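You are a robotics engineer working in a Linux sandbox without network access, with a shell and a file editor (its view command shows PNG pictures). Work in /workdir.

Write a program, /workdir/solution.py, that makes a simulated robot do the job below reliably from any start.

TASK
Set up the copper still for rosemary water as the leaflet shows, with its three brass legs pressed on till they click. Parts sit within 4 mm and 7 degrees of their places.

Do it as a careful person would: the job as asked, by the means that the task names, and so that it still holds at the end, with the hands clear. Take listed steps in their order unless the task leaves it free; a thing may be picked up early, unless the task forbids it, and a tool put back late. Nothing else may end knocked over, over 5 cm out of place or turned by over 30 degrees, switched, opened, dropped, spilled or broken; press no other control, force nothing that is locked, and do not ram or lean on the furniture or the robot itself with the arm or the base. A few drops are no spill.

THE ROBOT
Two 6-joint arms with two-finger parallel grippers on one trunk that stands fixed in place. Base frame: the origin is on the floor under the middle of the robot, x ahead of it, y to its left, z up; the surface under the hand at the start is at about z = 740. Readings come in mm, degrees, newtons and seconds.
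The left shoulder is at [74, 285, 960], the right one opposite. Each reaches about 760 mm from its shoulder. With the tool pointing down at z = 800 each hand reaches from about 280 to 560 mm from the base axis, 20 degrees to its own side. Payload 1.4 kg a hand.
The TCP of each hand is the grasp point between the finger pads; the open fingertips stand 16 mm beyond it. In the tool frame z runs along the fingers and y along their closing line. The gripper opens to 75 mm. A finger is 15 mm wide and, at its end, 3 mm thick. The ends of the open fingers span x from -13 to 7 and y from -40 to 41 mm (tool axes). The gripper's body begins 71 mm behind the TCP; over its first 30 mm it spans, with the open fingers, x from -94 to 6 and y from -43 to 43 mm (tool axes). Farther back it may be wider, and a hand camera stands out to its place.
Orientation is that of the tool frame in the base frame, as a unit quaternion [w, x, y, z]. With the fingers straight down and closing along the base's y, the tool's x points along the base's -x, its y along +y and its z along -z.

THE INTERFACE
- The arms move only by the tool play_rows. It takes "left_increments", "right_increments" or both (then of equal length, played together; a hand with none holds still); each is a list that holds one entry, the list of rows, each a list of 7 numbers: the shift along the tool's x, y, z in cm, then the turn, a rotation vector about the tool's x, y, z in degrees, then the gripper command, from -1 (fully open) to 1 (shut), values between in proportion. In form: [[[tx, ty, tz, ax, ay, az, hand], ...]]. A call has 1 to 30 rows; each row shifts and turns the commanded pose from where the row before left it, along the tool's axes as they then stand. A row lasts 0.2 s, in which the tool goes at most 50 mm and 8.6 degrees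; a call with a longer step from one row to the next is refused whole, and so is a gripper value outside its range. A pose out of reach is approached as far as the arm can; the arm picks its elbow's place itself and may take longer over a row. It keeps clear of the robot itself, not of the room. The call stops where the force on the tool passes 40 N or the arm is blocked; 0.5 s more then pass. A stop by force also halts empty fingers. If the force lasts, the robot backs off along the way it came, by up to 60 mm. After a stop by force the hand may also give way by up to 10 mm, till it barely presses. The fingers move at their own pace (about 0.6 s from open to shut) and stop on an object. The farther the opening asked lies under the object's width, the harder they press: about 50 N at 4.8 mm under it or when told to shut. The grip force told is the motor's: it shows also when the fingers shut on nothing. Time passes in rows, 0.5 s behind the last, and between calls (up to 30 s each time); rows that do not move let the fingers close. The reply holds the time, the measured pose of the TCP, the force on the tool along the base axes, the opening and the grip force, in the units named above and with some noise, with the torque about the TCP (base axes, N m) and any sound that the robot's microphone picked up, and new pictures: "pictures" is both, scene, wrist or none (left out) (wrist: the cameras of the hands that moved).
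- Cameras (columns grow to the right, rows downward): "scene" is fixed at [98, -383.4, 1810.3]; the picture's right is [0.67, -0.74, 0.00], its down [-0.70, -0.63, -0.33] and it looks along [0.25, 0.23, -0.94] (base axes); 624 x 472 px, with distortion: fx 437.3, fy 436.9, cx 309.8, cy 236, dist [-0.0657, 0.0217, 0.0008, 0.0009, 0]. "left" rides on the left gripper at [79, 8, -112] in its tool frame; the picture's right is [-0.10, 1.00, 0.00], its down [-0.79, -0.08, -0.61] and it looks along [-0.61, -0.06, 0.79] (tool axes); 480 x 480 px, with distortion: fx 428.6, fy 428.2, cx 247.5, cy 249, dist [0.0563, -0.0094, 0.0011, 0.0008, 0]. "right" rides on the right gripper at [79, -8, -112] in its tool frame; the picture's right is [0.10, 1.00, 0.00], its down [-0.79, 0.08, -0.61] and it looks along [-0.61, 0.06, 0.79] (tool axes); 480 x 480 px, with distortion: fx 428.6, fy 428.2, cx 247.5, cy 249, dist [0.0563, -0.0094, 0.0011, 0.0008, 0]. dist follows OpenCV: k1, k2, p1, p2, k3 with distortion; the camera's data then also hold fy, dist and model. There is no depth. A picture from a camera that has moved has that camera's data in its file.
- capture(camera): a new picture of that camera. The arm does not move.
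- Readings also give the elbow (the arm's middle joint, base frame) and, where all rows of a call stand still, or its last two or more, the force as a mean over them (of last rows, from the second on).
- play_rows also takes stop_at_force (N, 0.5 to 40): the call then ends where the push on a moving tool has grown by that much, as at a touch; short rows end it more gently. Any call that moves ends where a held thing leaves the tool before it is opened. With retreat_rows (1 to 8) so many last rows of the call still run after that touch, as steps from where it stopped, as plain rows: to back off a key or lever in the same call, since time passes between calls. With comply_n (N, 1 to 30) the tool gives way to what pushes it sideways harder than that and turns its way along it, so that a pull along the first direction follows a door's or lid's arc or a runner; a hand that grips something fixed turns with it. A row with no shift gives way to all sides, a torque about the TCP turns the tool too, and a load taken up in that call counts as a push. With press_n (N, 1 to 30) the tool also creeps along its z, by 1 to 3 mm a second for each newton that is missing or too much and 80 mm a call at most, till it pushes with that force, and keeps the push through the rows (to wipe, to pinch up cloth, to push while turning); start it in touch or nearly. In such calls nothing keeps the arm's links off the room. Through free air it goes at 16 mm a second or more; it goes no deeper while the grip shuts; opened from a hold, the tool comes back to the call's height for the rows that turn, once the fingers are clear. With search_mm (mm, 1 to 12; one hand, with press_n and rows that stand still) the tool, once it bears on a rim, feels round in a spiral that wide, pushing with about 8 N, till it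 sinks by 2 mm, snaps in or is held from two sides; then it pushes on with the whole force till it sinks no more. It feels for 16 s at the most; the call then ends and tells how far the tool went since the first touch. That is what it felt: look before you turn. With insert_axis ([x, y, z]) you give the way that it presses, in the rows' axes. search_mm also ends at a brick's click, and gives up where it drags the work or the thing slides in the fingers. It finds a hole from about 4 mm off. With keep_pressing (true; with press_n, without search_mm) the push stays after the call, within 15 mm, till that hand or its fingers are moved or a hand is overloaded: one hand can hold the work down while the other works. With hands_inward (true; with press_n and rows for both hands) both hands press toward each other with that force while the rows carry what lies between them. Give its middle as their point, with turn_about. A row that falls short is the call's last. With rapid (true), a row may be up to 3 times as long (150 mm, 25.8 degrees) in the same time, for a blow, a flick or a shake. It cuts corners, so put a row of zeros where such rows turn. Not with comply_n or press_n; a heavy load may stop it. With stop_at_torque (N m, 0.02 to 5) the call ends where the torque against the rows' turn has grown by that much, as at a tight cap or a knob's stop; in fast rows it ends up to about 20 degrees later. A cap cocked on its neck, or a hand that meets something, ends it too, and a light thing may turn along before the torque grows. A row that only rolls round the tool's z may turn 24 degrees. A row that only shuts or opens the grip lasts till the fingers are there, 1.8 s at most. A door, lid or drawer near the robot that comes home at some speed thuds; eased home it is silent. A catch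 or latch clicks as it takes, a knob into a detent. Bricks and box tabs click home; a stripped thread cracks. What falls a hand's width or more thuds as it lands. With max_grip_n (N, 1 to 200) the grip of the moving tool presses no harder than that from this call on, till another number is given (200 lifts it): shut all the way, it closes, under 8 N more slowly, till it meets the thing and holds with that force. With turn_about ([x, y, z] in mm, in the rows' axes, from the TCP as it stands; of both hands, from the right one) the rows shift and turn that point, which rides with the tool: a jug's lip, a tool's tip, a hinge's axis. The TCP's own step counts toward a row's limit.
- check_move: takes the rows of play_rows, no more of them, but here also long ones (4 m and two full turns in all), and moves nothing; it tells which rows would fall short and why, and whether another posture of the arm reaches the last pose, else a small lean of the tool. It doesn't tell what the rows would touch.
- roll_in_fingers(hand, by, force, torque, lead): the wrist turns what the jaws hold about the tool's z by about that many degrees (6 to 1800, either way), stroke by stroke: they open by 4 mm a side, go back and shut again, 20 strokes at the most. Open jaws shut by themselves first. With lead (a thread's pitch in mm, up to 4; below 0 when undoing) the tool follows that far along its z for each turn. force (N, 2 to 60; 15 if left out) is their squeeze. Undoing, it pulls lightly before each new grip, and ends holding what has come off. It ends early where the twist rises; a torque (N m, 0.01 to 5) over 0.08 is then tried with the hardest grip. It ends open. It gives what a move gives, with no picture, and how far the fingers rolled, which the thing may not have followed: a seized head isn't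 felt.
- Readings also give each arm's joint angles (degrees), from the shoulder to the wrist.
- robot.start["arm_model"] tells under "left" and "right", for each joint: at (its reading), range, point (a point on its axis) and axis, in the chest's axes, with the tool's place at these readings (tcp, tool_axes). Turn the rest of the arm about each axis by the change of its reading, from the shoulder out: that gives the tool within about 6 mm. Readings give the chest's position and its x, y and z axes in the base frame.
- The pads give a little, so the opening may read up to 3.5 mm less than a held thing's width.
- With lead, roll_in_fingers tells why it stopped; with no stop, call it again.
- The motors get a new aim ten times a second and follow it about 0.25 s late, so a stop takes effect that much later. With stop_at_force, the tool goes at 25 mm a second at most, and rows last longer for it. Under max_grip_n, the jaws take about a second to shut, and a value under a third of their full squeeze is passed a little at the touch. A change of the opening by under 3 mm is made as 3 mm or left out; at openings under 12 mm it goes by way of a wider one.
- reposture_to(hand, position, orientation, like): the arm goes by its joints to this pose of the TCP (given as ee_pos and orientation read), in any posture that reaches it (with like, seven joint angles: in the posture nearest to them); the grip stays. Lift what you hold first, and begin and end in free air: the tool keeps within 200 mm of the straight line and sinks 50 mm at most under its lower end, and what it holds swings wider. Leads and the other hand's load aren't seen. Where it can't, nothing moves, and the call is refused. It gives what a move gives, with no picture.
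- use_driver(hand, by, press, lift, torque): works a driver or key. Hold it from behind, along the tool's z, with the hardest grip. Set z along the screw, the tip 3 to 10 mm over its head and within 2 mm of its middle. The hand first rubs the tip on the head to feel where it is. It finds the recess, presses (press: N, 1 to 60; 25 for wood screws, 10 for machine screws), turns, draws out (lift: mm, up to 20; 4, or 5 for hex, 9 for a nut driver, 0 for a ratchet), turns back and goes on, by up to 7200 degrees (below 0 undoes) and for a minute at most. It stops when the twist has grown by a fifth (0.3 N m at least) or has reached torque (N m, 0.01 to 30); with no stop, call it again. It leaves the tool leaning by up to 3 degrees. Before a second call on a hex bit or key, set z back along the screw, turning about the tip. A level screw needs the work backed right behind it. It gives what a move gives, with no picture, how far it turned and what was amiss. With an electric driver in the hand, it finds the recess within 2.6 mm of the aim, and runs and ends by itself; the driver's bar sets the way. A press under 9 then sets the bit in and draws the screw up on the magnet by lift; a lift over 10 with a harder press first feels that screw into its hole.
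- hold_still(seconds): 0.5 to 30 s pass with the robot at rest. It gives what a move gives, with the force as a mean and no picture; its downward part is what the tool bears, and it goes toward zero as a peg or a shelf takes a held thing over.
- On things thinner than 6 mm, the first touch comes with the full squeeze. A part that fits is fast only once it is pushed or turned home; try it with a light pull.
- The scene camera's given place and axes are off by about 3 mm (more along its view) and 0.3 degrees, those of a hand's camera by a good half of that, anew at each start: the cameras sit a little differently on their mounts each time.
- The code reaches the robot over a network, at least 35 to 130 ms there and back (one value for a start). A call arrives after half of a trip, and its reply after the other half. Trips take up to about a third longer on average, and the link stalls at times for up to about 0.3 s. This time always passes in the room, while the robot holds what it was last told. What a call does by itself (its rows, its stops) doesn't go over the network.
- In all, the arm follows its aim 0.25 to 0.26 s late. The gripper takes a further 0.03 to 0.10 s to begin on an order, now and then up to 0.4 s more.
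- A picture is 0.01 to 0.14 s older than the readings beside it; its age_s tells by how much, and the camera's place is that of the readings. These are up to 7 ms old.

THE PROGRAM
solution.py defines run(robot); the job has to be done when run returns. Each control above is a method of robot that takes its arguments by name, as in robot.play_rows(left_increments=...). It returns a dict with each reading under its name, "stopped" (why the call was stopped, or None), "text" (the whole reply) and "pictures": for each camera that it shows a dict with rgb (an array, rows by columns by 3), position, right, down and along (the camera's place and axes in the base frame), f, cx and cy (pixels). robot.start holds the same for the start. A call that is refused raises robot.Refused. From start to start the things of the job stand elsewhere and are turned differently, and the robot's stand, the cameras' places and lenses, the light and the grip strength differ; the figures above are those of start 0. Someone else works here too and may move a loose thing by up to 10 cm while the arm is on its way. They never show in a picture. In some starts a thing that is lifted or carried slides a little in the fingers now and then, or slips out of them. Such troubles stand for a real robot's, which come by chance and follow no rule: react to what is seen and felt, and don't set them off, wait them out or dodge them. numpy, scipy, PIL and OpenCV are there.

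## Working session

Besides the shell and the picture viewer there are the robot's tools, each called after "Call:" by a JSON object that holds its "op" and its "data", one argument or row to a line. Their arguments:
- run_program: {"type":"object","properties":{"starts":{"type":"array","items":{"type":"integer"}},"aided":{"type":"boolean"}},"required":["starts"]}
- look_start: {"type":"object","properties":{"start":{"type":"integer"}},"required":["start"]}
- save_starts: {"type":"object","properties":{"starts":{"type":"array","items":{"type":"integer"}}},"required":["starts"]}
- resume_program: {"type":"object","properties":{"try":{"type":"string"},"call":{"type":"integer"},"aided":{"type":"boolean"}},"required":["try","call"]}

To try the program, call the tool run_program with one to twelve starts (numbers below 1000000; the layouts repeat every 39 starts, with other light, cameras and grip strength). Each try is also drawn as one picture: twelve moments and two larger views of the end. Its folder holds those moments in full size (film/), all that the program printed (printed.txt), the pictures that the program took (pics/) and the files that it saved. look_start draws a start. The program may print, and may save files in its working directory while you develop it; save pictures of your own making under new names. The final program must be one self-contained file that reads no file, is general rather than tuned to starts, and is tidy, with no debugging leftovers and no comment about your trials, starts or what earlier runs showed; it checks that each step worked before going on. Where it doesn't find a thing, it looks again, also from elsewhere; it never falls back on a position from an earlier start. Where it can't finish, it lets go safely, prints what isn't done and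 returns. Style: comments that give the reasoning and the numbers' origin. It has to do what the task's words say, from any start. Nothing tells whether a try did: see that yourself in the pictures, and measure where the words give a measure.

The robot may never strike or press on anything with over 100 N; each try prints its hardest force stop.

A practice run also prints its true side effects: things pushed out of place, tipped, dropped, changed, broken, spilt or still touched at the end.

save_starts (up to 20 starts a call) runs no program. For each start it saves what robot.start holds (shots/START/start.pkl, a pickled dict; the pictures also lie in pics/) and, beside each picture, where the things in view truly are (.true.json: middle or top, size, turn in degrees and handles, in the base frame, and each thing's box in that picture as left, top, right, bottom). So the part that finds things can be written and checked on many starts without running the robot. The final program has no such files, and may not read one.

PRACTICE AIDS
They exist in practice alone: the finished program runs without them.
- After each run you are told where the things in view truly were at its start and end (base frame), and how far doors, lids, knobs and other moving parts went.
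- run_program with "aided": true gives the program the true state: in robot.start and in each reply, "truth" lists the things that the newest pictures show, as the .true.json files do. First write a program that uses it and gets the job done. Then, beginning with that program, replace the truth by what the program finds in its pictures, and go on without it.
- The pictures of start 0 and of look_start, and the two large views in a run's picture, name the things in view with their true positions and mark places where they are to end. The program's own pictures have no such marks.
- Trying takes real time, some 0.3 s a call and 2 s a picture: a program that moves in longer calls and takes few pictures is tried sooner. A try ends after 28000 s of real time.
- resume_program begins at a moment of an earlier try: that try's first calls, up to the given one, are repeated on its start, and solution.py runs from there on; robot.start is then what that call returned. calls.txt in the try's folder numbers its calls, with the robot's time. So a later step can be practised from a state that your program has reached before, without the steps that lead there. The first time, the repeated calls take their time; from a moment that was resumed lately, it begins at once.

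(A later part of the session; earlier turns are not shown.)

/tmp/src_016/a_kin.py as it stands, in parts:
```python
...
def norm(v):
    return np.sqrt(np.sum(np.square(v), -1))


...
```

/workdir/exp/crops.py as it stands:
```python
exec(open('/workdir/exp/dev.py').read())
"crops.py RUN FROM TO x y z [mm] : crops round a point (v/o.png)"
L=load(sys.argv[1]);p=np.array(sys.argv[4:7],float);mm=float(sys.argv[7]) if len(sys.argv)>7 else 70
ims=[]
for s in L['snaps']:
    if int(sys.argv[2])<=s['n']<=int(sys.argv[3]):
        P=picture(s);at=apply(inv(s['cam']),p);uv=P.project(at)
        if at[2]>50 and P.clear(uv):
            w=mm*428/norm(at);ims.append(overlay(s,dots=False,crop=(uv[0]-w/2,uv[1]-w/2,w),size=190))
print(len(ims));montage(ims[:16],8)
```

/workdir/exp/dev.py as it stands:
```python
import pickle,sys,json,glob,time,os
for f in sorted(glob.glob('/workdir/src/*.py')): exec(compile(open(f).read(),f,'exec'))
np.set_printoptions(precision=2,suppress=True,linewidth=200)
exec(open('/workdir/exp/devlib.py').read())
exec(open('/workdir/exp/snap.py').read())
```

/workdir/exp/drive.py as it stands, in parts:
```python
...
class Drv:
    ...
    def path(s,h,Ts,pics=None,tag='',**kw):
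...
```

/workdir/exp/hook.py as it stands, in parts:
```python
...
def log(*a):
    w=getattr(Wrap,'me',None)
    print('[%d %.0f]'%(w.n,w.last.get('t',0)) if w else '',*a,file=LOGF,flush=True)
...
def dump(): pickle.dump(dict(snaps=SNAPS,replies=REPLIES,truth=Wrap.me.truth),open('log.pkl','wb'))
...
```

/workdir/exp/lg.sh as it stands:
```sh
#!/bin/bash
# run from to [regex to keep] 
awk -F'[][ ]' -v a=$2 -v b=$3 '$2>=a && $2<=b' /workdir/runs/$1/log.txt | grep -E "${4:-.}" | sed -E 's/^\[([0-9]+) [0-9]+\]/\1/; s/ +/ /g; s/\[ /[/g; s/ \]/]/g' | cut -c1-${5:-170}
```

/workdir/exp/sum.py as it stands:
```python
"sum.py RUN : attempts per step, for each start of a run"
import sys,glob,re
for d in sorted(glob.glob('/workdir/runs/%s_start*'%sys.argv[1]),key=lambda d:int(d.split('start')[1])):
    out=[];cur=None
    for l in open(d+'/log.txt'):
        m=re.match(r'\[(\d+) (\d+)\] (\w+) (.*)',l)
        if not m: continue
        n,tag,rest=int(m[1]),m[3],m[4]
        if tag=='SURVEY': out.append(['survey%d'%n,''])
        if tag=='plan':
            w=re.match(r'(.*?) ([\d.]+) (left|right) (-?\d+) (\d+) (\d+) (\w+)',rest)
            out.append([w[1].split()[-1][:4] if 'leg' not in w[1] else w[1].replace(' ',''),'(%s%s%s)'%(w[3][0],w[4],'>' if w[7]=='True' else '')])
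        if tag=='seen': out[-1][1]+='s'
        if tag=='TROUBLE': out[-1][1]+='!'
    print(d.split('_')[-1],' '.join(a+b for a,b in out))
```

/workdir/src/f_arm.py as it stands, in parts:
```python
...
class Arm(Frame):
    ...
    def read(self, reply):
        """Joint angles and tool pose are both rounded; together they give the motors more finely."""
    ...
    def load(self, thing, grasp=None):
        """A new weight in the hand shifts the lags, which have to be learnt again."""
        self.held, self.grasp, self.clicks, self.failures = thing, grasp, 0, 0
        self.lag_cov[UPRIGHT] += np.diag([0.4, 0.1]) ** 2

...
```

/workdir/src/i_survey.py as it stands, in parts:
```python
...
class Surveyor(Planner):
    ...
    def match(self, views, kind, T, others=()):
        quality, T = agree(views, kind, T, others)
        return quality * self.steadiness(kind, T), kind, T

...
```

Call:
{"op": "run_program", "data": {
  "starts": [89,41,47,52,54,55],
  "aided": true
}}

```text
start 89: the program ran to its end; ended at 2799 s after 1371 calls; force stops 0; side effects: none; picture: runs/028_start89/film.png
truly, at the start (base frame, mm): still plinth middle [393.0, 10.0, 764.0], turned -90.0 degrees; copper boiler middle [476.0, 219.0, 783.0], turned -5.0 degrees; red seal middle [335.0, 271.0, 753.0], turned 109.0 degrees; copper column middle [513.0, 334.0, 779.0], turned 17.0 degrees; herb basket middle [255.0, 258.0, 780.0], turned 75.0 degrees; red seal middle [316.0, 394.0, 753.0], turned 141.0 degrees; copper dome middle [479.0, 440.0, 771.0], turned 119.0 degrees; blue bottle middle [213.0, -200.0, 775.0], turned -162.0 degrees; drip cone middle [208.0, -263.0, 764.0], turned -61.0 degrees; cooler cradle middle [442.0, -243.0, 756.0],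 turned -179.0 degrees; copper cooler middle [407.0, -370.0, 778.0], turned 140.0 degrees; copper coil middle [225.0, -402.0, 787.0], turned 99.0 degrees; arched pipe middle [253.0, 10.0, 785.0], turned -90.0 degrees; brass leg middle [333.0, -180.0, 798.0], turned -90.0 degrees; brass leg middle [333.0, -226.0, 798.0], turned -90.0 degrees; brass leg middle [333.0, -272.0, 798.0], turned -90.0 degrees
truly, at the end (base frame, mm): still plinth middle [393.0, 10.0, 764.0], turned -90.0 degrees; copper boiler middle [392.0, 78.0, 803.0], turned -16.0 degrees; red seal middle [392.0, 79.0, 835.0], turned 98.0 degrees; copper column middle [392.0, 78.0, 860.0], turned -13.0 degrees; red seal middle [392.0, 78.0, 888.0], turned 92.0 degrees; copper dome middle [392.0, 78.0, 913.0], turned 76.0 degrees; blue bottle middle [393.0, -56.0, 795.0], turned -132.0 degrees; cooler cradle middle [386.0, -52.0, 869.0], turned 150.0 degrees; copper cooler middle [392.0, -55.0, 895.0], turned -175.0 degrees; copper coil middle [392.0, -55.0, 898.0], turned -16.0 degrees; arched pipe middle [392.0, 11.0, 967.0], turned -90.0 degrees; dial thermometer middle [392.0, 12.0, 1002.0], turned -50.0 degrees; brass leg middle [353.0, -33.0, 819.0], turned -62.0 degrees; brass leg middle [393.0, -102.0, 819.0], turned -77.0 degrees
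drop seal [360. 231. 815.]
[392] lower seal injected
[855] cradle the cradle is not where it was
drop coil [ 343. -327.  926.]
[997] coil injected
drop thermometer [ 525. -268.  881.]
[1189] thermometer injected
[1254] thermometer the fingers do not get round the thermometer
[1296] thermometer the fingers do not get round the thermometer
undone: []

start 41: the program ran to its end; ended at 2513 s after 1257 calls; force stops 0; side effects: none; picture: runs/028_start41/film.png
truly, at the start (base frame, mm): still plinth middle [393.0, -90.0, 764.0], turned -90.0 degrees; copper boiler middle [469.0, 126.0, 783.0], turned -69.0 degrees; red seal middle [338.0, 135.0, 753.0], turned -90.0 degrees; copper column middle [333.0, 337.0, 771.0], turned 8.0 degrees; herb basket middle [236.0, 164.0, 780.0], turned -100.0 degrees; red seal middle [345.0, 254.0, 753.0], turned -42.0 degrees; copper dome middle [437.0, 327.0, 775.0], turned 106.0 degrees; blue bottle middle [215.0, -226.0, 775.0], turned -114.0 degrees; drip cone middle [435.0, -435.0, 764.0], turned -119.0 degrees; cooler cradle middle [450.0, -322.0, 756.0], turned -90.0 degrees; copper cooler middle [350.0, -523.0, 770.0], turned 148.0 degrees; copper coil middle [281.0, -383.0, 795.0], turned 90.0 degrees; arched pipe middle [253.0, -90.0, 785.0], turned -90.0 degrees; dial thermometer middle [491.0, -483.0, 763.0], turned 31.0 degrees; brass leg middle [333.0, -280.0, 798.0], turned -90.0 degrees; brass leg middle [333.0, -326.0, 798.0], turned -90.0 degrees
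truly, at the end (base frame, mm): still plinth middle [393.0, -90.0, 764.0], turned -90.0 degrees; copper boiler middle [393.0, -22.0, 803.0], turned -92.0 degrees; red seal middle [393.0, -22.0, 835.0], turned -104.0 degrees; copper column middle [392.0, -22.0, 860.0], turned -42.0 degrees; red seal middle [392.0, -23.0, 888.0], turned -65.0 degrees; copper dome middle [392.0, -22.0, 913.0], turned 51.0 degrees; blue bottle middle [392.0, -156.0, 795.0], turned -81.0 degrees; cooler cradle middle [393.0, -162.0, 869.0], turned -90.0 degrees; copper cooler middle [394.0, -155.0, 895.0], turned -141.0 degrees; copper coil middle [394.0, -155.0, 898.0], turned 136.0 degrees; arched pipe middle [393.0, -89.0, 967.0], turned -89.0 degrees; dial thermometer middle [393.0, -89.0, 1002.0], turned -161.0 degrees; brass leg middle [353.0, -133.0, 819.0], turned -60.0 degrees; brass leg middle [393.0, -202.0, 819.0], turned -59.0 degrees; still kit board middle [358.0, -90.0, 754.0], turned -90.0 degrees
drop drip cone [ 440. -433.  831.]
[378] drip cone injected
drop drip cone [ 451. -382.  838.]
[425] drip cone injected
drop thermometer [ 507. -461.  840.]
[1100] thermometer injected
[1132] thermometer no hand can bring the thermometer to its place
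[1158] thermometer no hand can bring the thermometer to its place
undone: []

start 47: the program ran to its end; ended at 2614 s after 1305 calls; force stops 0; side effects: none; picture: runs/028_start47/film.png
truly, at the start (base frame, mm): still plinth middle [493.0, -40.0, 764.0], turned -90.0 degrees; copper boiler middle [566.0, 167.0, 783.0], turned 165.0 degrees; red seal middle [438.0, 185.0, 753.0], turned -90.0 degrees; copper column middle [569.0, 382.0, 775.0], turned 161.0 degrees; herb basket middle [346.0, 192.0, 780.0], turned -90.0 degrees; red seal middle [335.0, 354.0, 753.0], turned -132.0 degrees; copper dome middle [477.0, 345.0, 779.0], turned 173.0 degrees; blue bottle middle [327.0, -235.0, 775.0], turned 159.0 degrees; drip cone middle [409.0, -449.0, 756.0], turned 177.0 degrees; cooler cradle middle [503.0, -240.0, 756.0], turned -4.0 degrees; copper cooler middle [583.0, -410.0, 778.0], turned 104.0 degrees; copper coil middle [476.0, -445.0, 787.0], turned -55.0 degrees; arched pipe middle [353.0, -40.0, 785.0], turned -90.0 degrees; dial thermometer middle [520.0, -323.0, 763.0], turned 106.0 degrees; brass leg middle [433.0, -230.0, 798.0], turned -90.0 degrees; brass leg middle [433.0, -276.0, 798.0], turned -90.0 degrees
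truly, at the end (base frame, mm): still plinth middle [493.0, -40.0, 764.0], turned -90.0 degrees; copper boiler middle [494.0, 28.0, 803.0], turned 151.0 degrees; red seal middle [494.0, 27.0, 835.0], turned -102.0 degrees; copper column middle [493.0, 27.0, 860.0], turned 122.0 degrees; red seal middle [493.0, 27.0, 888.0], turned 143.0 degrees; copper dome middle [493.0, 28.0, 913.0], turned -47.0 degrees; cooler cradle middle [500.0, -102.0, 869.0], turned 30.0 degrees; copper cooler middle [494.0, -105.0, 895.0], turned 147.0 degrees; copper coil middle [494.0, -105.0, 898.0], turned 20.0 degrees; arched pipe middle [494.0, -38.0, 967.0], turned -90.0 degrees; dial thermometer middle [494.0, -38.0, 1002.0], turned -113.0 degrees; brass leg middle [453.0, -83.0, 819.0], turned -76.0 degrees; brass leg middle [493.0, -152.0, 819.0], turned -80.0 degrees
[339] drip cone the drip cone is not where it was
drop herb basket [405. 154. 864.]
[495] herb basket injected
drop dome [529. 250. 908.]
[636] dome injected
drop coil [ 531. -343.  900.]
[996] coil injected
[1136] thermometer the thermometer lies otherwise than it seemed
[1148] thermometer the thermometer is not where it was
[1161] thermometer the thermometer is not where it was
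[1189] thermometer the fingers shut to 0 mm on the thermometer
[1227] thermometer the fingers do not get round the thermometer
undone: []

start 52: the program ran to its end; ended at 2785 s after 1372 calls; force stops 0; side effects: none; picture: runs/028_start52/film.png
truly, at the start (base frame, mm): still plinth middle [493.0, -40.0, 764.0], turned -90.0 degrees; copper boiler middle [553.0, 182.0, 783.0], turned -90.0 degrees; red seal middle [438.0, 185.0, 753.0], turned -90.0 degrees; copper column middle [617.0, 341.0, 779.0], turned -50.0 degrees; herb basket middle [369.0, 202.0, 780.0], turned -118.0 degrees; red seal middle [409.0, 298.0, 753.0], turned 73.0 degrees; copper dome middle [419.0, 394.0, 771.0], turned 160.0 degrees; blue bottle middle [305.0, 29.0, 775.0], turned -74.0 degrees; drip cone middle [405.0, -385.0, 764.0], turned -1.0 degrees; cooler cradle middle [531.0, -252.0, 756.0], turned -107.0 degrees; copper cooler middle [498.0, -473.0, 770.0], turned 1.0 degrees; copper coil middle [394.0, -452.0, 787.0], turned -161.0 degrees; arched pipe middle [353.0, -40.0, 785.0], turned -90.0 degrees; dial thermometer middle [501.0, -348.0, 763.0], turned 132.0 degrees; brass leg middle [433.0, -230.0, 798.0], turned -90.0 degrees; brass leg middle [433.0, -276.0, 798.0], turned -90.0 degrees
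truly, at the end (base frame, mm): still plinth middle [493.0, -40.0, 764.0], turned -90.0 degrees; copper boiler middle [493.0, 28.0, 803.0], turned -105.0 degrees; red seal middle [492.0, 28.0, 888.0], turned -98.0 degrees; copper column middle [492.0, 28.0, 860.0], turned 176.0 degrees; red seal middle [493.0, 27.0, 835.0], turned 48.0 degrees; copper dome middle [492.0, 28.0, 913.0], turned 110.0 degrees; blue bottle middle [492.0, -106.0, 795.0], turned -103.0 degrees; drip cone middle [491.0, -106.0, 827.0], turned 44.0 degrees; cooler cradle middle [494.0, -113.0, 869.0], turned -90.0 degrees; copper cooler middle [495.0, -106.0, 895.0], turned 46.0 degrees; copper coil middle [495.0, -107.0, 898.0], turned -109.0 degrees; arched pipe middle [494.0, -39.0, 967.0], turned -89.0 degrees; dial thermometer middle [555.0, -339.0, 763.0], turned 111.0 degrees; brass leg middle [533.0, -83.0, 819.0], turned -74.0 degrees; brass leg middle [453.0, -83.0, 819.0], turned -62.0 degrees; still leaflet middle [795.0, -4.0, 873.0], turned -95.0 degrees
drop seal [466. 121. 842.]
[295] lower seal injected
drop column [550. 188. 890.]
[427] column injected
drop coil [ 449. -364.  900.]
[918] coil injected
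[1207] coil the coil is not where it was
[1258] pipe no hand can bring the thermometer to its place
[1274] pipe no hand can bring the thermometer to its place
[1288] pipe no hand can bring the thermometer to its place
[1302] pipe no hand can bring the thermometer to its place
[1316] pipe no hand can bring the thermometer to its place
[1330] pipe no hand can bring the thermometer to its place
[1344] pipe no hand can bring the thermometer to its place
[1358] pipe no hand can bring the thermometer to its place
[1372] pipe no hand can bring the thermometer to its place
FAILED pipe RuntimeError('dev cap')

start 54: the program ran to its end; ended at 2136 s after 1120 calls; force stops 0; side effects: none; picture: runs/028_start54/film.png
truly, at the start (base frame, mm): still plinth middle [493.0, -40.0, 764.0], turned -90.0 degrees; copper boiler middle [553.0, 182.0, 783.0], turned -90.0 degrees; red seal middle [438.0, 185.0, 753.0], turned -90.0 degrees; copper column middle [574.0, 353.0, 779.0], turned -179.0 degrees; herb basket middle [346.0, 192.0, 780.0], turned -90.0 degrees; red seal middle [393.0, 290.0, 753.0], turned 164.0 degrees; copper dome middle [490.0, 315.0, 779.0], turned 164.0 degrees; blue bottle middle [323.0, -221.0, 775.0], turned -180.0 degrees; drip cone middle [334.0, -468.0, 756.0], turned -66.0 degrees; cooler cradle middle [589.0, -277.0, 756.0], turned -92.0 degrees; copper cooler middle [616.0, -426.0, 778.0], turned 158.0 degrees; copper coil middle [541.0, -470.0, 787.0], turned 176.0 degrees; arched pipe middle [353.0, -40.0, 785.0], turned -90.0 degrees; brass leg middle [433.0, -230.0, 798.0], turned -90.0 degrees; brass leg middle [433.0, -276.0, 798.0], turned -90.0 degrees; brass leg middle [433.0, -322.0, 798.0], turned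 -90.0 degrees
truly, at the end (base frame, mm): still plinth middle [493.0, -40.0, 764.0], turned -90.0 degrees; copper boiler middle [494.0, 27.0, 803.0], turned -109.0 degrees; red seal middle [494.0, 28.0, 835.0], turned -103.0 degrees; copper column middle [494.0, 28.0, 860.0], turned 142.0 degrees; red seal middle [494.0, 28.0, 888.0], turned 135.0 degrees; copper dome middle [494.0, 28.0, 913.0], turned 139.0 degrees; blue bottle middle [494.0, -105.0, 795.0], turned -162.0 degrees; drip cone middle [494.0, -105.0, 827.0], turned -2.0 degrees; cooler cradle middle [494.0, -113.0, 869.0], turned -90.0 degrees; copper cooler middle [495.0, -105.0, 895.0], turned -156.0 degrees; copper coil middle [495.0, -105.0, 898.0], turned -141.0 degrees; arched pipe middle [495.0, -38.0, 967.0], turned -90.0 degrees; dial thermometer middle [495.0, -39.0, 1002.0], turned -161.0 degrees; brass leg middle [493.0, -152.0, 819.0], turned -89.0 degrees; brass leg middle [453.0, -83.0, 819.0], turned 14.0 degrees; brass leg middle [533.0, -83.0, 819.0], turned -63.0 degrees
drop bottle [ 384. -190.  843.]
[252] bottle injected
drop leg [ 458. -260.  854.]
[631] leg 1 injected
drop cradle [ 569. -215.  856.]
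[843] cradle injected
undone: []

start 55: the program ran to its end; ended at 4016 s after 1997 calls; force stops 0; side effects: none; picture: runs/028_start55/film.png
truly, at the start (base frame, mm): still plinth middle [496.0, -88.0, 764.0], turned -90.0 degrees; copper boiler middle [556.0, 134.0, 783.0], turned -90.0 degrees; red seal middle [441.0, 169.0, 753.0], turned -118.0 degrees; copper column middle [555.0, 292.0, 779.0], turned 52.0 degrees; herb basket middle [349.0, 144.0, 780.0], turned -90.0 degrees; red seal middle [455.0, 334.0, 750.0], turned 73.0 degrees; copper dome middle [306.0, 240.0, 779.0], turned 77.0 degrees; blue bottle middle [302.0, -155.0, 775.0], turned -21.0 degrees; drip cone middle [308.0, -475.0, 764.0], turned 117.0 degrees; cooler cradle middle [545.0, -354.0, 756.0], turned -93.0 degrees; copper cooler middle [608.0, -465.0, 778.0], turned 174.0 degrees; copper coil middle [328.0, -364.0, 795.0], turned -36.0 degrees; arched pipe middle [356.0, -88.0, 785.0], turned -90.0 degrees; dial thermometer middle [414.0, -416.0, 763.0], turned 109.0 degrees; brass leg middle [437.0, -278.0, 798.0], turned -90.0 degrees; brass leg middle [437.0, -324.0, 798.0], turned -90.0 degrees
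truly, at the end (base frame, mm): still plinth middle [497.0, -88.0, 764.0], turned -90.0 degrees; copper boiler middle [496.0, -20.0, 803.0], turned -106.0 degrees; red seal middle [495.0, -20.0, 888.0], turned -148.0 degrees; copper column middle [495.0, -20.0, 860.0], turned 22.0 degrees; red seal middle [495.0, -20.0, 835.0], turned 33.0 degrees; copper dome middle [495.0, -20.0, 913.0], turned 40.0 degrees; blue bottle middle [497.0, -154.0, 795.0], turned -40.0 degrees; cooler cradle middle [497.0, -160.0, 869.0], turned -90.0 degrees; copper cooler middle [497.0, -152.0, 895.0], turned -157.0 degrees; copper coil middle [498.0, -152.0, 898.0], turned -20.0 degrees; arched pipe middle [497.0, -86.0, 967.0], turned -89.0 degrees; dial thermometer middle [640.0, -15.0, 755.0], turned 88.0 degrees; brass leg middle [497.0, -200.0, 819.0], turned -78.0 degrees; brass leg middle [457.0, -131.0, 819.0], turned -49.0 degrees; still kit board middle [461.0, -88.0, 754.0], turned -90.0 degrees; still leaflet middle [793.0, -76.0, 873.0], turned -88.0 degrees
drop herb basket [423. 154. 887.]
[438] herb basket injected
[1384] coil the coil does not go in
drop pipe [413. -56. 908.]
[1543] pipe injected
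drop thermometer [ 461. -394.  829.]
[1639] thermometer injected
[1662] thermometer the thermometer lies otherwise than it seemed
[1829] thermometer the thermometer is not where it was
[1868] thermometer no hand can bring the thermometer to its place
[1888] thermometer no hand can bring the thermometer to its place
[1909] thermometer no hand can bring the thermometer to its place
[1929] thermometer no hand can bring the thermometer to its place
[1953] thermometer no hand can bring the thermometer to its place
[1974] thermometer no hand can bring the thermometer to its place
[1997] thermometer no hand can bring the thermometer to its place
FAILED thermometer RuntimeError('dev cap')
```

```bash
cd /workdir; python exp/sum.py 028 | cut -c1-400; exp/lg.sh 028_start52 900 1300 'plan|TROUBLE|finds|seen|released' 200
```

```text
start41 survey221 boil(l10)s bott(r0)s seal(r20)s cone(r10)! cone(r30)! cone(r10)s colu(l20)s bask(r20)s seal(l20)s dome(l30)s leg1(r10)s leg2(r10)s leg3(r20)s crad(r10)s cool(r10)s coil(r20)s pipe(r20)s ther(r30)!!! ther(r-130>) ther(r60)s
start47 survey183 boil(l30)s bott(r10)s seal(l20)s cone(r20)! cone(r50)s colu(l30)s bask(l30)! bask(r40)s seal(l30)s dome(l40)! dome(l-80>) dome(r80)s leg1(r10)s leg2(r20)s leg3(r10)s crad(r20)s cool(r20)s coil(r30)! coil(r80)s pipe(r40)s ther(r40)! ther(r60)! ther(l50)! ther(r80)! ther(r60)! ther(r60)s
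start52 survey179 boil(l20)s bott(r10)s seal(l20)! seal(l40)s cone(r10)s colu(l30)! colu(l-40)s bask(l30)s seal(l30)ss dome(l30)s leg1(r20)s leg2(r20)s leg3(r10)s crad(r20)s cool(r20)s coil(r30)! coil(r80)ssss! pipe(r40)s!!!!!!!!!
start54 survey182 boil(l20)s bott(r10)! bott(r30)s seal(l20)s cone(r10)s colu(l20)s bask(l30)s seal(l30)s dome(l30)s leg1(r10)! leg1(r30)s leg2(r20)s leg3(r70)s crad(r20)! crad(r40)s cool(r30)s coil(r30)s pipe(r40)ss ther(r40)s
start55 survey179 boil(l30)s bott(r10)s seal(l30)s cone(r10)s colu(l30)s bask(r30)! bask(l50)s seal(l30)s dome(r40)s leg1(r20)s leg2(r20)s leg3(r10)s crad(r20)s cool(r30)s coil(r30)!sss pipe(r40)! pipe(l50)s ther(r40)! ther(r60)! ther(r40)s!!!!!!!!
start89 survey280 boil(l10)s bott(r10)s seal(l10)! seal(l30)s cone(r0)s colu(l10)s bask(l20)s seal(l10)s dome(l20)s leg1(r20)s leg2(r10)s leg3(r10)s crad(r10)! crad(r30)s cool(r20)s coil(r30)! coil(r70)s pipe(r30)ss ther(r30)! ther(r-130>) ther(r80)! ther(r50)! ther(r30)s
918 TROUBLE injected
953 finds coil 0.54 [496. -346. 770.] 84 (0.99);
956 finds thermometer 0.37 [539. -326. 760.] 14 (0.97); thermometer 0.34 [539. -327. 761.] 53 (0.97); thermometer 0.33 [552. -322. 757.] 42 (0.95); thermometer 0.30 [555. -320. 762.] 90 (1.00);
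1060 finds thermometer 0.42 [718. 193. 750.] 43 (1.00); thermometer 0.34 [539. -327. 760.] 52 (0.97); thermometer 0.33 [550. -322. 756.] 38 (0.91); thermometer 0.32 [538. -327. 761.] 24 (0.96); thermo
1060 plan coil 6.15 right 80 16 16 False [495.75 -345.59 769.98]
1121 seen [1.87 1.49 15.25] [2.39 15.25 2.46]
1141 seen [1.33 0.89 14.88] [1.6 14.88 0.89]
1174 seen [0.85 1.92 15.06] [1.73 15.06 1.33]
1204 seen [1.41 1.79 0.82] [2.9 0.82 0.38]
1207 released coil [5.85 2.72 2.07]
1207 TROUBLE the coil is not where it was
1213 plan pipe 4.96 right 40 14 21 False [349.91 -38.7 785.29]
1255 seen [-0.22 0.48 -0.17] [0.52 -0.17 0.34]
1258 released pipe [0.12 -0.25 0.17]
1258 TROUBLE no hand can bring the thermometer to its place
1274 finds thermometer 0.44 [717. 193. 753.] 53 (0.97); thermometer 0.43 [728. 193. 753.] 87 (1.00); thermometer 0.42 [728. 202. 754.] 96 (1.00); thermometer 0.42 [717. 200. 752.] 44 (1.00); thermomet
1274 TROUBLE no hand can bring the thermometer to its place
1288 finds thermometer 0.46 [723. 192. 754.] 79 (0.98); thermometer 0.43 [728. 201. 754.] 95 (1.00); thermometer 0.42 [717. 200. 752.] 44 (1.00); thermometer 0.40 [713. 193. 754.] 43 (1.00); thermomet
1288 TROUBLE no hand can bring the thermometer to its place
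```

```bash
cd /workdir && python exp/crops.py 028_start52 918 1060 555 -339 763; exp/lg.sh 028_start55 1630 1900 'plan|TROUBLE|finds|seen|released|reach|hover|down' 220
```

```text
10
1632 reach [0.95 -0.67 1.11]
1639 TROUBLE injected
1658 finds thermometer 0.57 [409. -389. 753.] 18 (0.95); thermometer 0.57 [414. -387. 762.] 36 (1.00); thermometer 0.53 [412. -388. 762.] 179 (1.00); thermometer 0.52 [402. -385. 766.] 3 (0.99); thermometer 0.48 [408. -3
1658 plan thermometer 6.17 right 60 30 13 False [408.9 -389.41 753.24]
1662 TROUBLE the thermometer lies otherwise than it seemed
1662 plan thermometer 5.89 right 40 30 10 False [398.44 -392.63 755.04]
1673 reach [7.83 1.3 -5.]
1676 reach [-3.41 -1.39 1.55]
1679 reach [-2.67 0.39 0.66]
1702 hover thermometer [-1.46 -0.49 -0.] -1.53 12.27 [12.45 17.2 4.89] [2, 3]
1713 hover thermometer [0.46 -0.43 0.] 0.23 6.55 [6.51 15.81 2.37] [2, 3]
1720 hover thermometer [0.49 -0. -0.] 0.44 14.38 [14.49 17.73 1.9] [2, 3]
1729 hover thermometer [0.1 -0.03 -0.] 0.08 14.41 [16.72 18.66 2.99] [2, 3]
1738 hover thermometer [-0.19 1.33 0.] 0.42 13.05 [16. 2.37 1.77] [2, 3]
1757 hover thermometer [-4.31 -1.01 -0.] -4.31 4.74 [8.8 33.72 5.3] [1, 2, 3]
1768 hover thermometer [3.8 0.62 0.] 3.68 2.65 [21.43 16.11 5.82] [1, 2, 3]
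1785 hover thermometer [0.01 -0.35 -0.] -0.14 6.78 [9.77 18.54 3.96] [1, 2, 3]
1792 hover thermometer [0.58 -0.38 -0.] 0.35 4.42 [4.33 16.02 1.56] [2, 3]
1803 hover thermometer [-0.24 -1.16 -0.] -0.72 2.46 [3.28 19.35 4.75] [1, 2, 3]
1810 hover thermometer [0.77 0.58 -0.] 0.95 40.05 [46.16 21.18 18.05] [1, 2, 3]
1821 hover thermometer [-1.5 -0.25 -0.] -1.46 0.83 [1.02 18.14 1.18] [1, 2, 3]
1823 down 6 [0.43 1.17 6.68] [1.67 6.68 0.33] [-0.3 -1.1 2.2]
1824 down -2 [-0.27 1.5 -0.42] [1.76 -0.42 0.35] [0.7 -0.8 1.1]
1826 seen [-0.5 1.82 -0.52] [2.09 -0.52 0.4]
1829 released thermometer [2.65 -3.18 2.55]
1829 TROUBLE the thermometer is not where it was
1868 finds thermometer 0.63 [640. -13. 753.] 179 (1.00); thermometer 0.36 [609. -28. 759.] 1 (0.95); thermometer 0.32 [622. -7. 748.] 58 (0.90); thermometer 0.29 [421. -122. 763.] 179 (0.88); thermometer 0.28 [638. -27. 
1868 TROUBLE no hand can bring the thermometer to its place
1888 finds thermometer 0.62 [640. -13. 753.] 179 (1.00); thermometer 0.47 [642. -17. 743.] 60 (0.81); thermometer 0.46 [630. -24. 748.] 47 (0.94); thermometer 0.46 [627. -23. 752.] 89 (0.98); thermometer 0.46 [617. -22. 
1888 TROUBLE no hand can bring the thermometer to its place
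```

View /workdir/v/o.png

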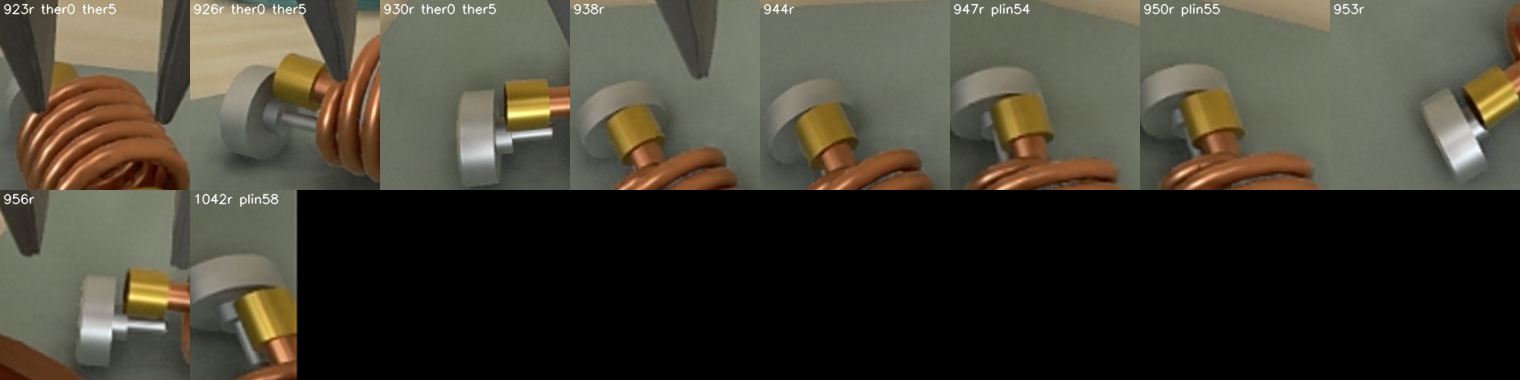

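```bash
cd /workdir && cat > exp/cases.py <<'EOF'
exec(open('/workdir/exp/dev.py').read())
"cases.py RUN.. : searches after trouble, with the truth (→ exp/cases.json)"
import re
NAMES={'red seal':'seal','copper boiler':'boiler','copper column':'column','herb basket':'herb basket','copper dome':'dome','blue bottle':'bottle','drip cone':'drip cone','cooler cradle':'cradle','copper cooler':'cooler','copper coil':'coil','arched pipe':'pipe','dial thermometer':'thermometer','brass leg':'leg'}
try: cases=json.load(open('exp/cases.json'))
except Exception: cases=[]
for run in [os.path.basename(d) for r in sys.argv[1:] for d in sorted(glob.glob('runs/%s*'%r))]:
    if any(c['run']==run for c in cases): continue
    L=pickle.load(open('runs/%s/log.pkl'%run,'rb'));last=None
    for l in open('runs/%s/log.txt'%run):
        m=re.match(r'\[(\d+) \d+\] (\w+) ?(.*)',l)
        if not m: continue
        n=int(m[1])
        if m[2]=='TROUBLE': last=n
        if m[2]=='finds' and last:
            F=re.findall(r'([a-z ]+?) ([\d.]+) \[ *(\S+) +(\S+) +(\S+?) *\] (\d+)',m[3])
            for kind in dict.fromkeys(f[0].strip() for f in F):
                T=[t for s in L['snaps'] if last<=s['n']<=n for t in s['truth'] or [] if NAMES.get(t['name'])==kind]
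                f=[f for f in F if f[0].strip()==kind][0];p=np.array(f[2:5],float)
                if not T: continue
                t=min(T[::-1][:6],key=lambda t:norm(p-t['centre']))
                cases.append(dict(run=run,a=last+1,b=n,kind=kind,centre=t['centre'],tilt=t.get('tilt',0)))
                print(run,last,n,kind,'true',t['centre'],t.get('tilt',0),'found',f[1],p,f[5])
            last=None
json.dump(cases,open('exp/cases.json','w'))
EOF
python exp/cases.py 028
```

```text
028_start41 378 408 drip cone true [440.0, -430.0, 764.0] 0 found 0.79 [ 439. -435.  767.] 1
028_start41 425 458 drip cone true [451.0, -377.0, 764.0] 0 found 0.77 [ 451. -381.  766.] 1
028_start41 1100 1125 thermometer true [569.0, -413.0, 755.0] 180 found 0.56 [ 570. -418.  752.] 178
028_start41 1132 1149 thermometer true [600.0, -435.0, 755.0] 180 found 0.50 [ 602. -440.  752.] 177
028_start41 1158 1173 thermometer true [558.0, -443.0, 755.0] 180 found 0.58 [ 559. -448.  754.] 179
028_start47 339 372 drip cone true [319.0, -484.0, 751.0] 66 found 0.75 [ 320. -479.  751.] 67
028_start47 495 517 herb basket true [406.0, 148.0, 780.0] 0 found 0.56 [405. 154. 778.] 0
028_start47 636 658 dome true [640.0, 192.0, 764.0] 124 found 0.74 [639. 199. 762.] 124
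028_start47 996 1028 coil true [554.0, -414.0, 769.0] 90 found 0.67 [ 556. -409.  768.] 90
028_start47 996 1028 thermometer true [377.0, -193.0, 763.0] 90 found 0.38 [ 372. -203.  761.] 38
028_start47 1189 1206 thermometer true [380.0, -202.0, 763.0] 90 found 0.51 [ 380. -198.  760.] 92
028_start47 1227 1250 thermometer true [380.0, -202.0, 763.0] 90 found 0.54 [ 380. -197.  761.] 92
028_start52 295 326 seal true [468.0, 121.0, 764.0] 21 found 0.63 [466. 121. 763.] 21
028_start52 427 452 column true [488.0, 224.0, 773.0] 90 found 0.69 [487. 225. 772.] 90
028_start52 918 953 coil true [503.0, -345.0, 771.0] 84 found 0.54 [ 496. -346.  770.] 84
028_start52 1258 1274 thermometer true [555.0, -339.0, 763.0] 90 found 0.44 [717. 193. 753.] 53
028_start52 1274 1288 thermometer true [555.0, -339.0, 763.0] 90 found 0.46 [723. 192. 754.] 79
028_start52 1288 1302 thermometer true [555.0, -339.0, 763.0] 90 found 0.43 [716. 192. 753.] 55
028_start52 1302 1316 thermometer true [555.0, -339.0, 763.0] 90 found 0.43 [714. 192. 753.] 48
028_start52 1316 1330 thermometer true [555.0, -339.0, 763.0] 90 found 0.44 [714. 192. 752.] 51
028_start52 1330 1344 thermometer true [555.0, -339.0, 763.0] 90 found 0.47 [714. 193. 754.] 45
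028_start52 1344 1358 thermometer true [555.0, -339.0, 763.0] 90 found 0.44 [725. 192. 752.] 82
028_start52 1358 1372 thermometer true [555.0, -339.0, 763.0] 90 found 0.46 [725. 191. 753.] 82
028_start54 252 280 bottle true [382.0, -186.0, 775.0] 0 found 0.69 [ 384. -184.  774.] 0
028_start54 631 664 leg true [480.0, -319.0, 755.0] 90 found 0.67 [ 483. -317.  755.] 90
028_start54 843 872 cradle true [557.0, -228.0, 756.0] 0 found 0.69 [ 566. -215.  756.] 0
028_start55 438 465 herb basket true [460.0, 171.0, 782.0] 58 found 0.27 [463. 172. 777.] 85
028_start55 1543 1575 pipe true [413.0, -53.0, 782.0] 0 found 0.70 [413. -51. 782.] 0
028_start55 1639 1658 thermometer true [412.0, -389.0, 763.0] 180 found 0.57 [ 409. -389.  753.] 18
028_start55 1829 1868 thermometer true [640.0, -15.0, 755.0] 180 found 0.63 [640. -13. 753.] 179
028_start55 1868 1888 thermometer true [640.0, -15.0, 755.0] 180 found 0.62 [640. -13. 753.] 179
028_start55 1888 1909 thermometer true [640.0, -15.0, 755.0] 180 found 0.64 [640. -13. 753.] 179
028_start55 1909 1929 thermometer true [640.0, -15.0, 755.0] 180 found 0.64 [640. -13. 753.] 179
028_start55 1929 1953 thermometer true [640.0, -15.0, 755.0] 180 found 0.64 [640. -13. 753.] 179
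028_start55 1953 1974 thermometer true [640.0, -15.0, 755.0] 180 found 0.65 [640. -13. 753.] 179
028_start55 1974 1997 thermometer true [640.0, -15.0, 755.0] 180 found 0.63 [641. -13. 753.] 178
028_start89 392 416 seal true [361.0, 230.0, 753.0] 0 found 0.59 [359. 232. 753.] 2
028_start89 855 884 cradle true [455.0, -178.0, 756.0] 0 found 0.73 [ 463. -171.  755.] 0
028_start89 997 1022 coil true [289.0, -264.0, 769.0] 90 found 0.63 [ 286. -264.  770.] 90
028_start89 1189 1208 thermometer true [459.0, -265.0, 763.0] 180 found 0.59 [ 456. -264.  761.] 180
028_start89 1254 1274 thermometer true [350.0, -222.0, 758.0] 56 found 0.40 [ 352. -230.  756.] 43
028_start89 1296 1320 thermometer true [350.0, -222.0, 758.0] 56 found 0.55 [ 348. -221.  756.] 57
```

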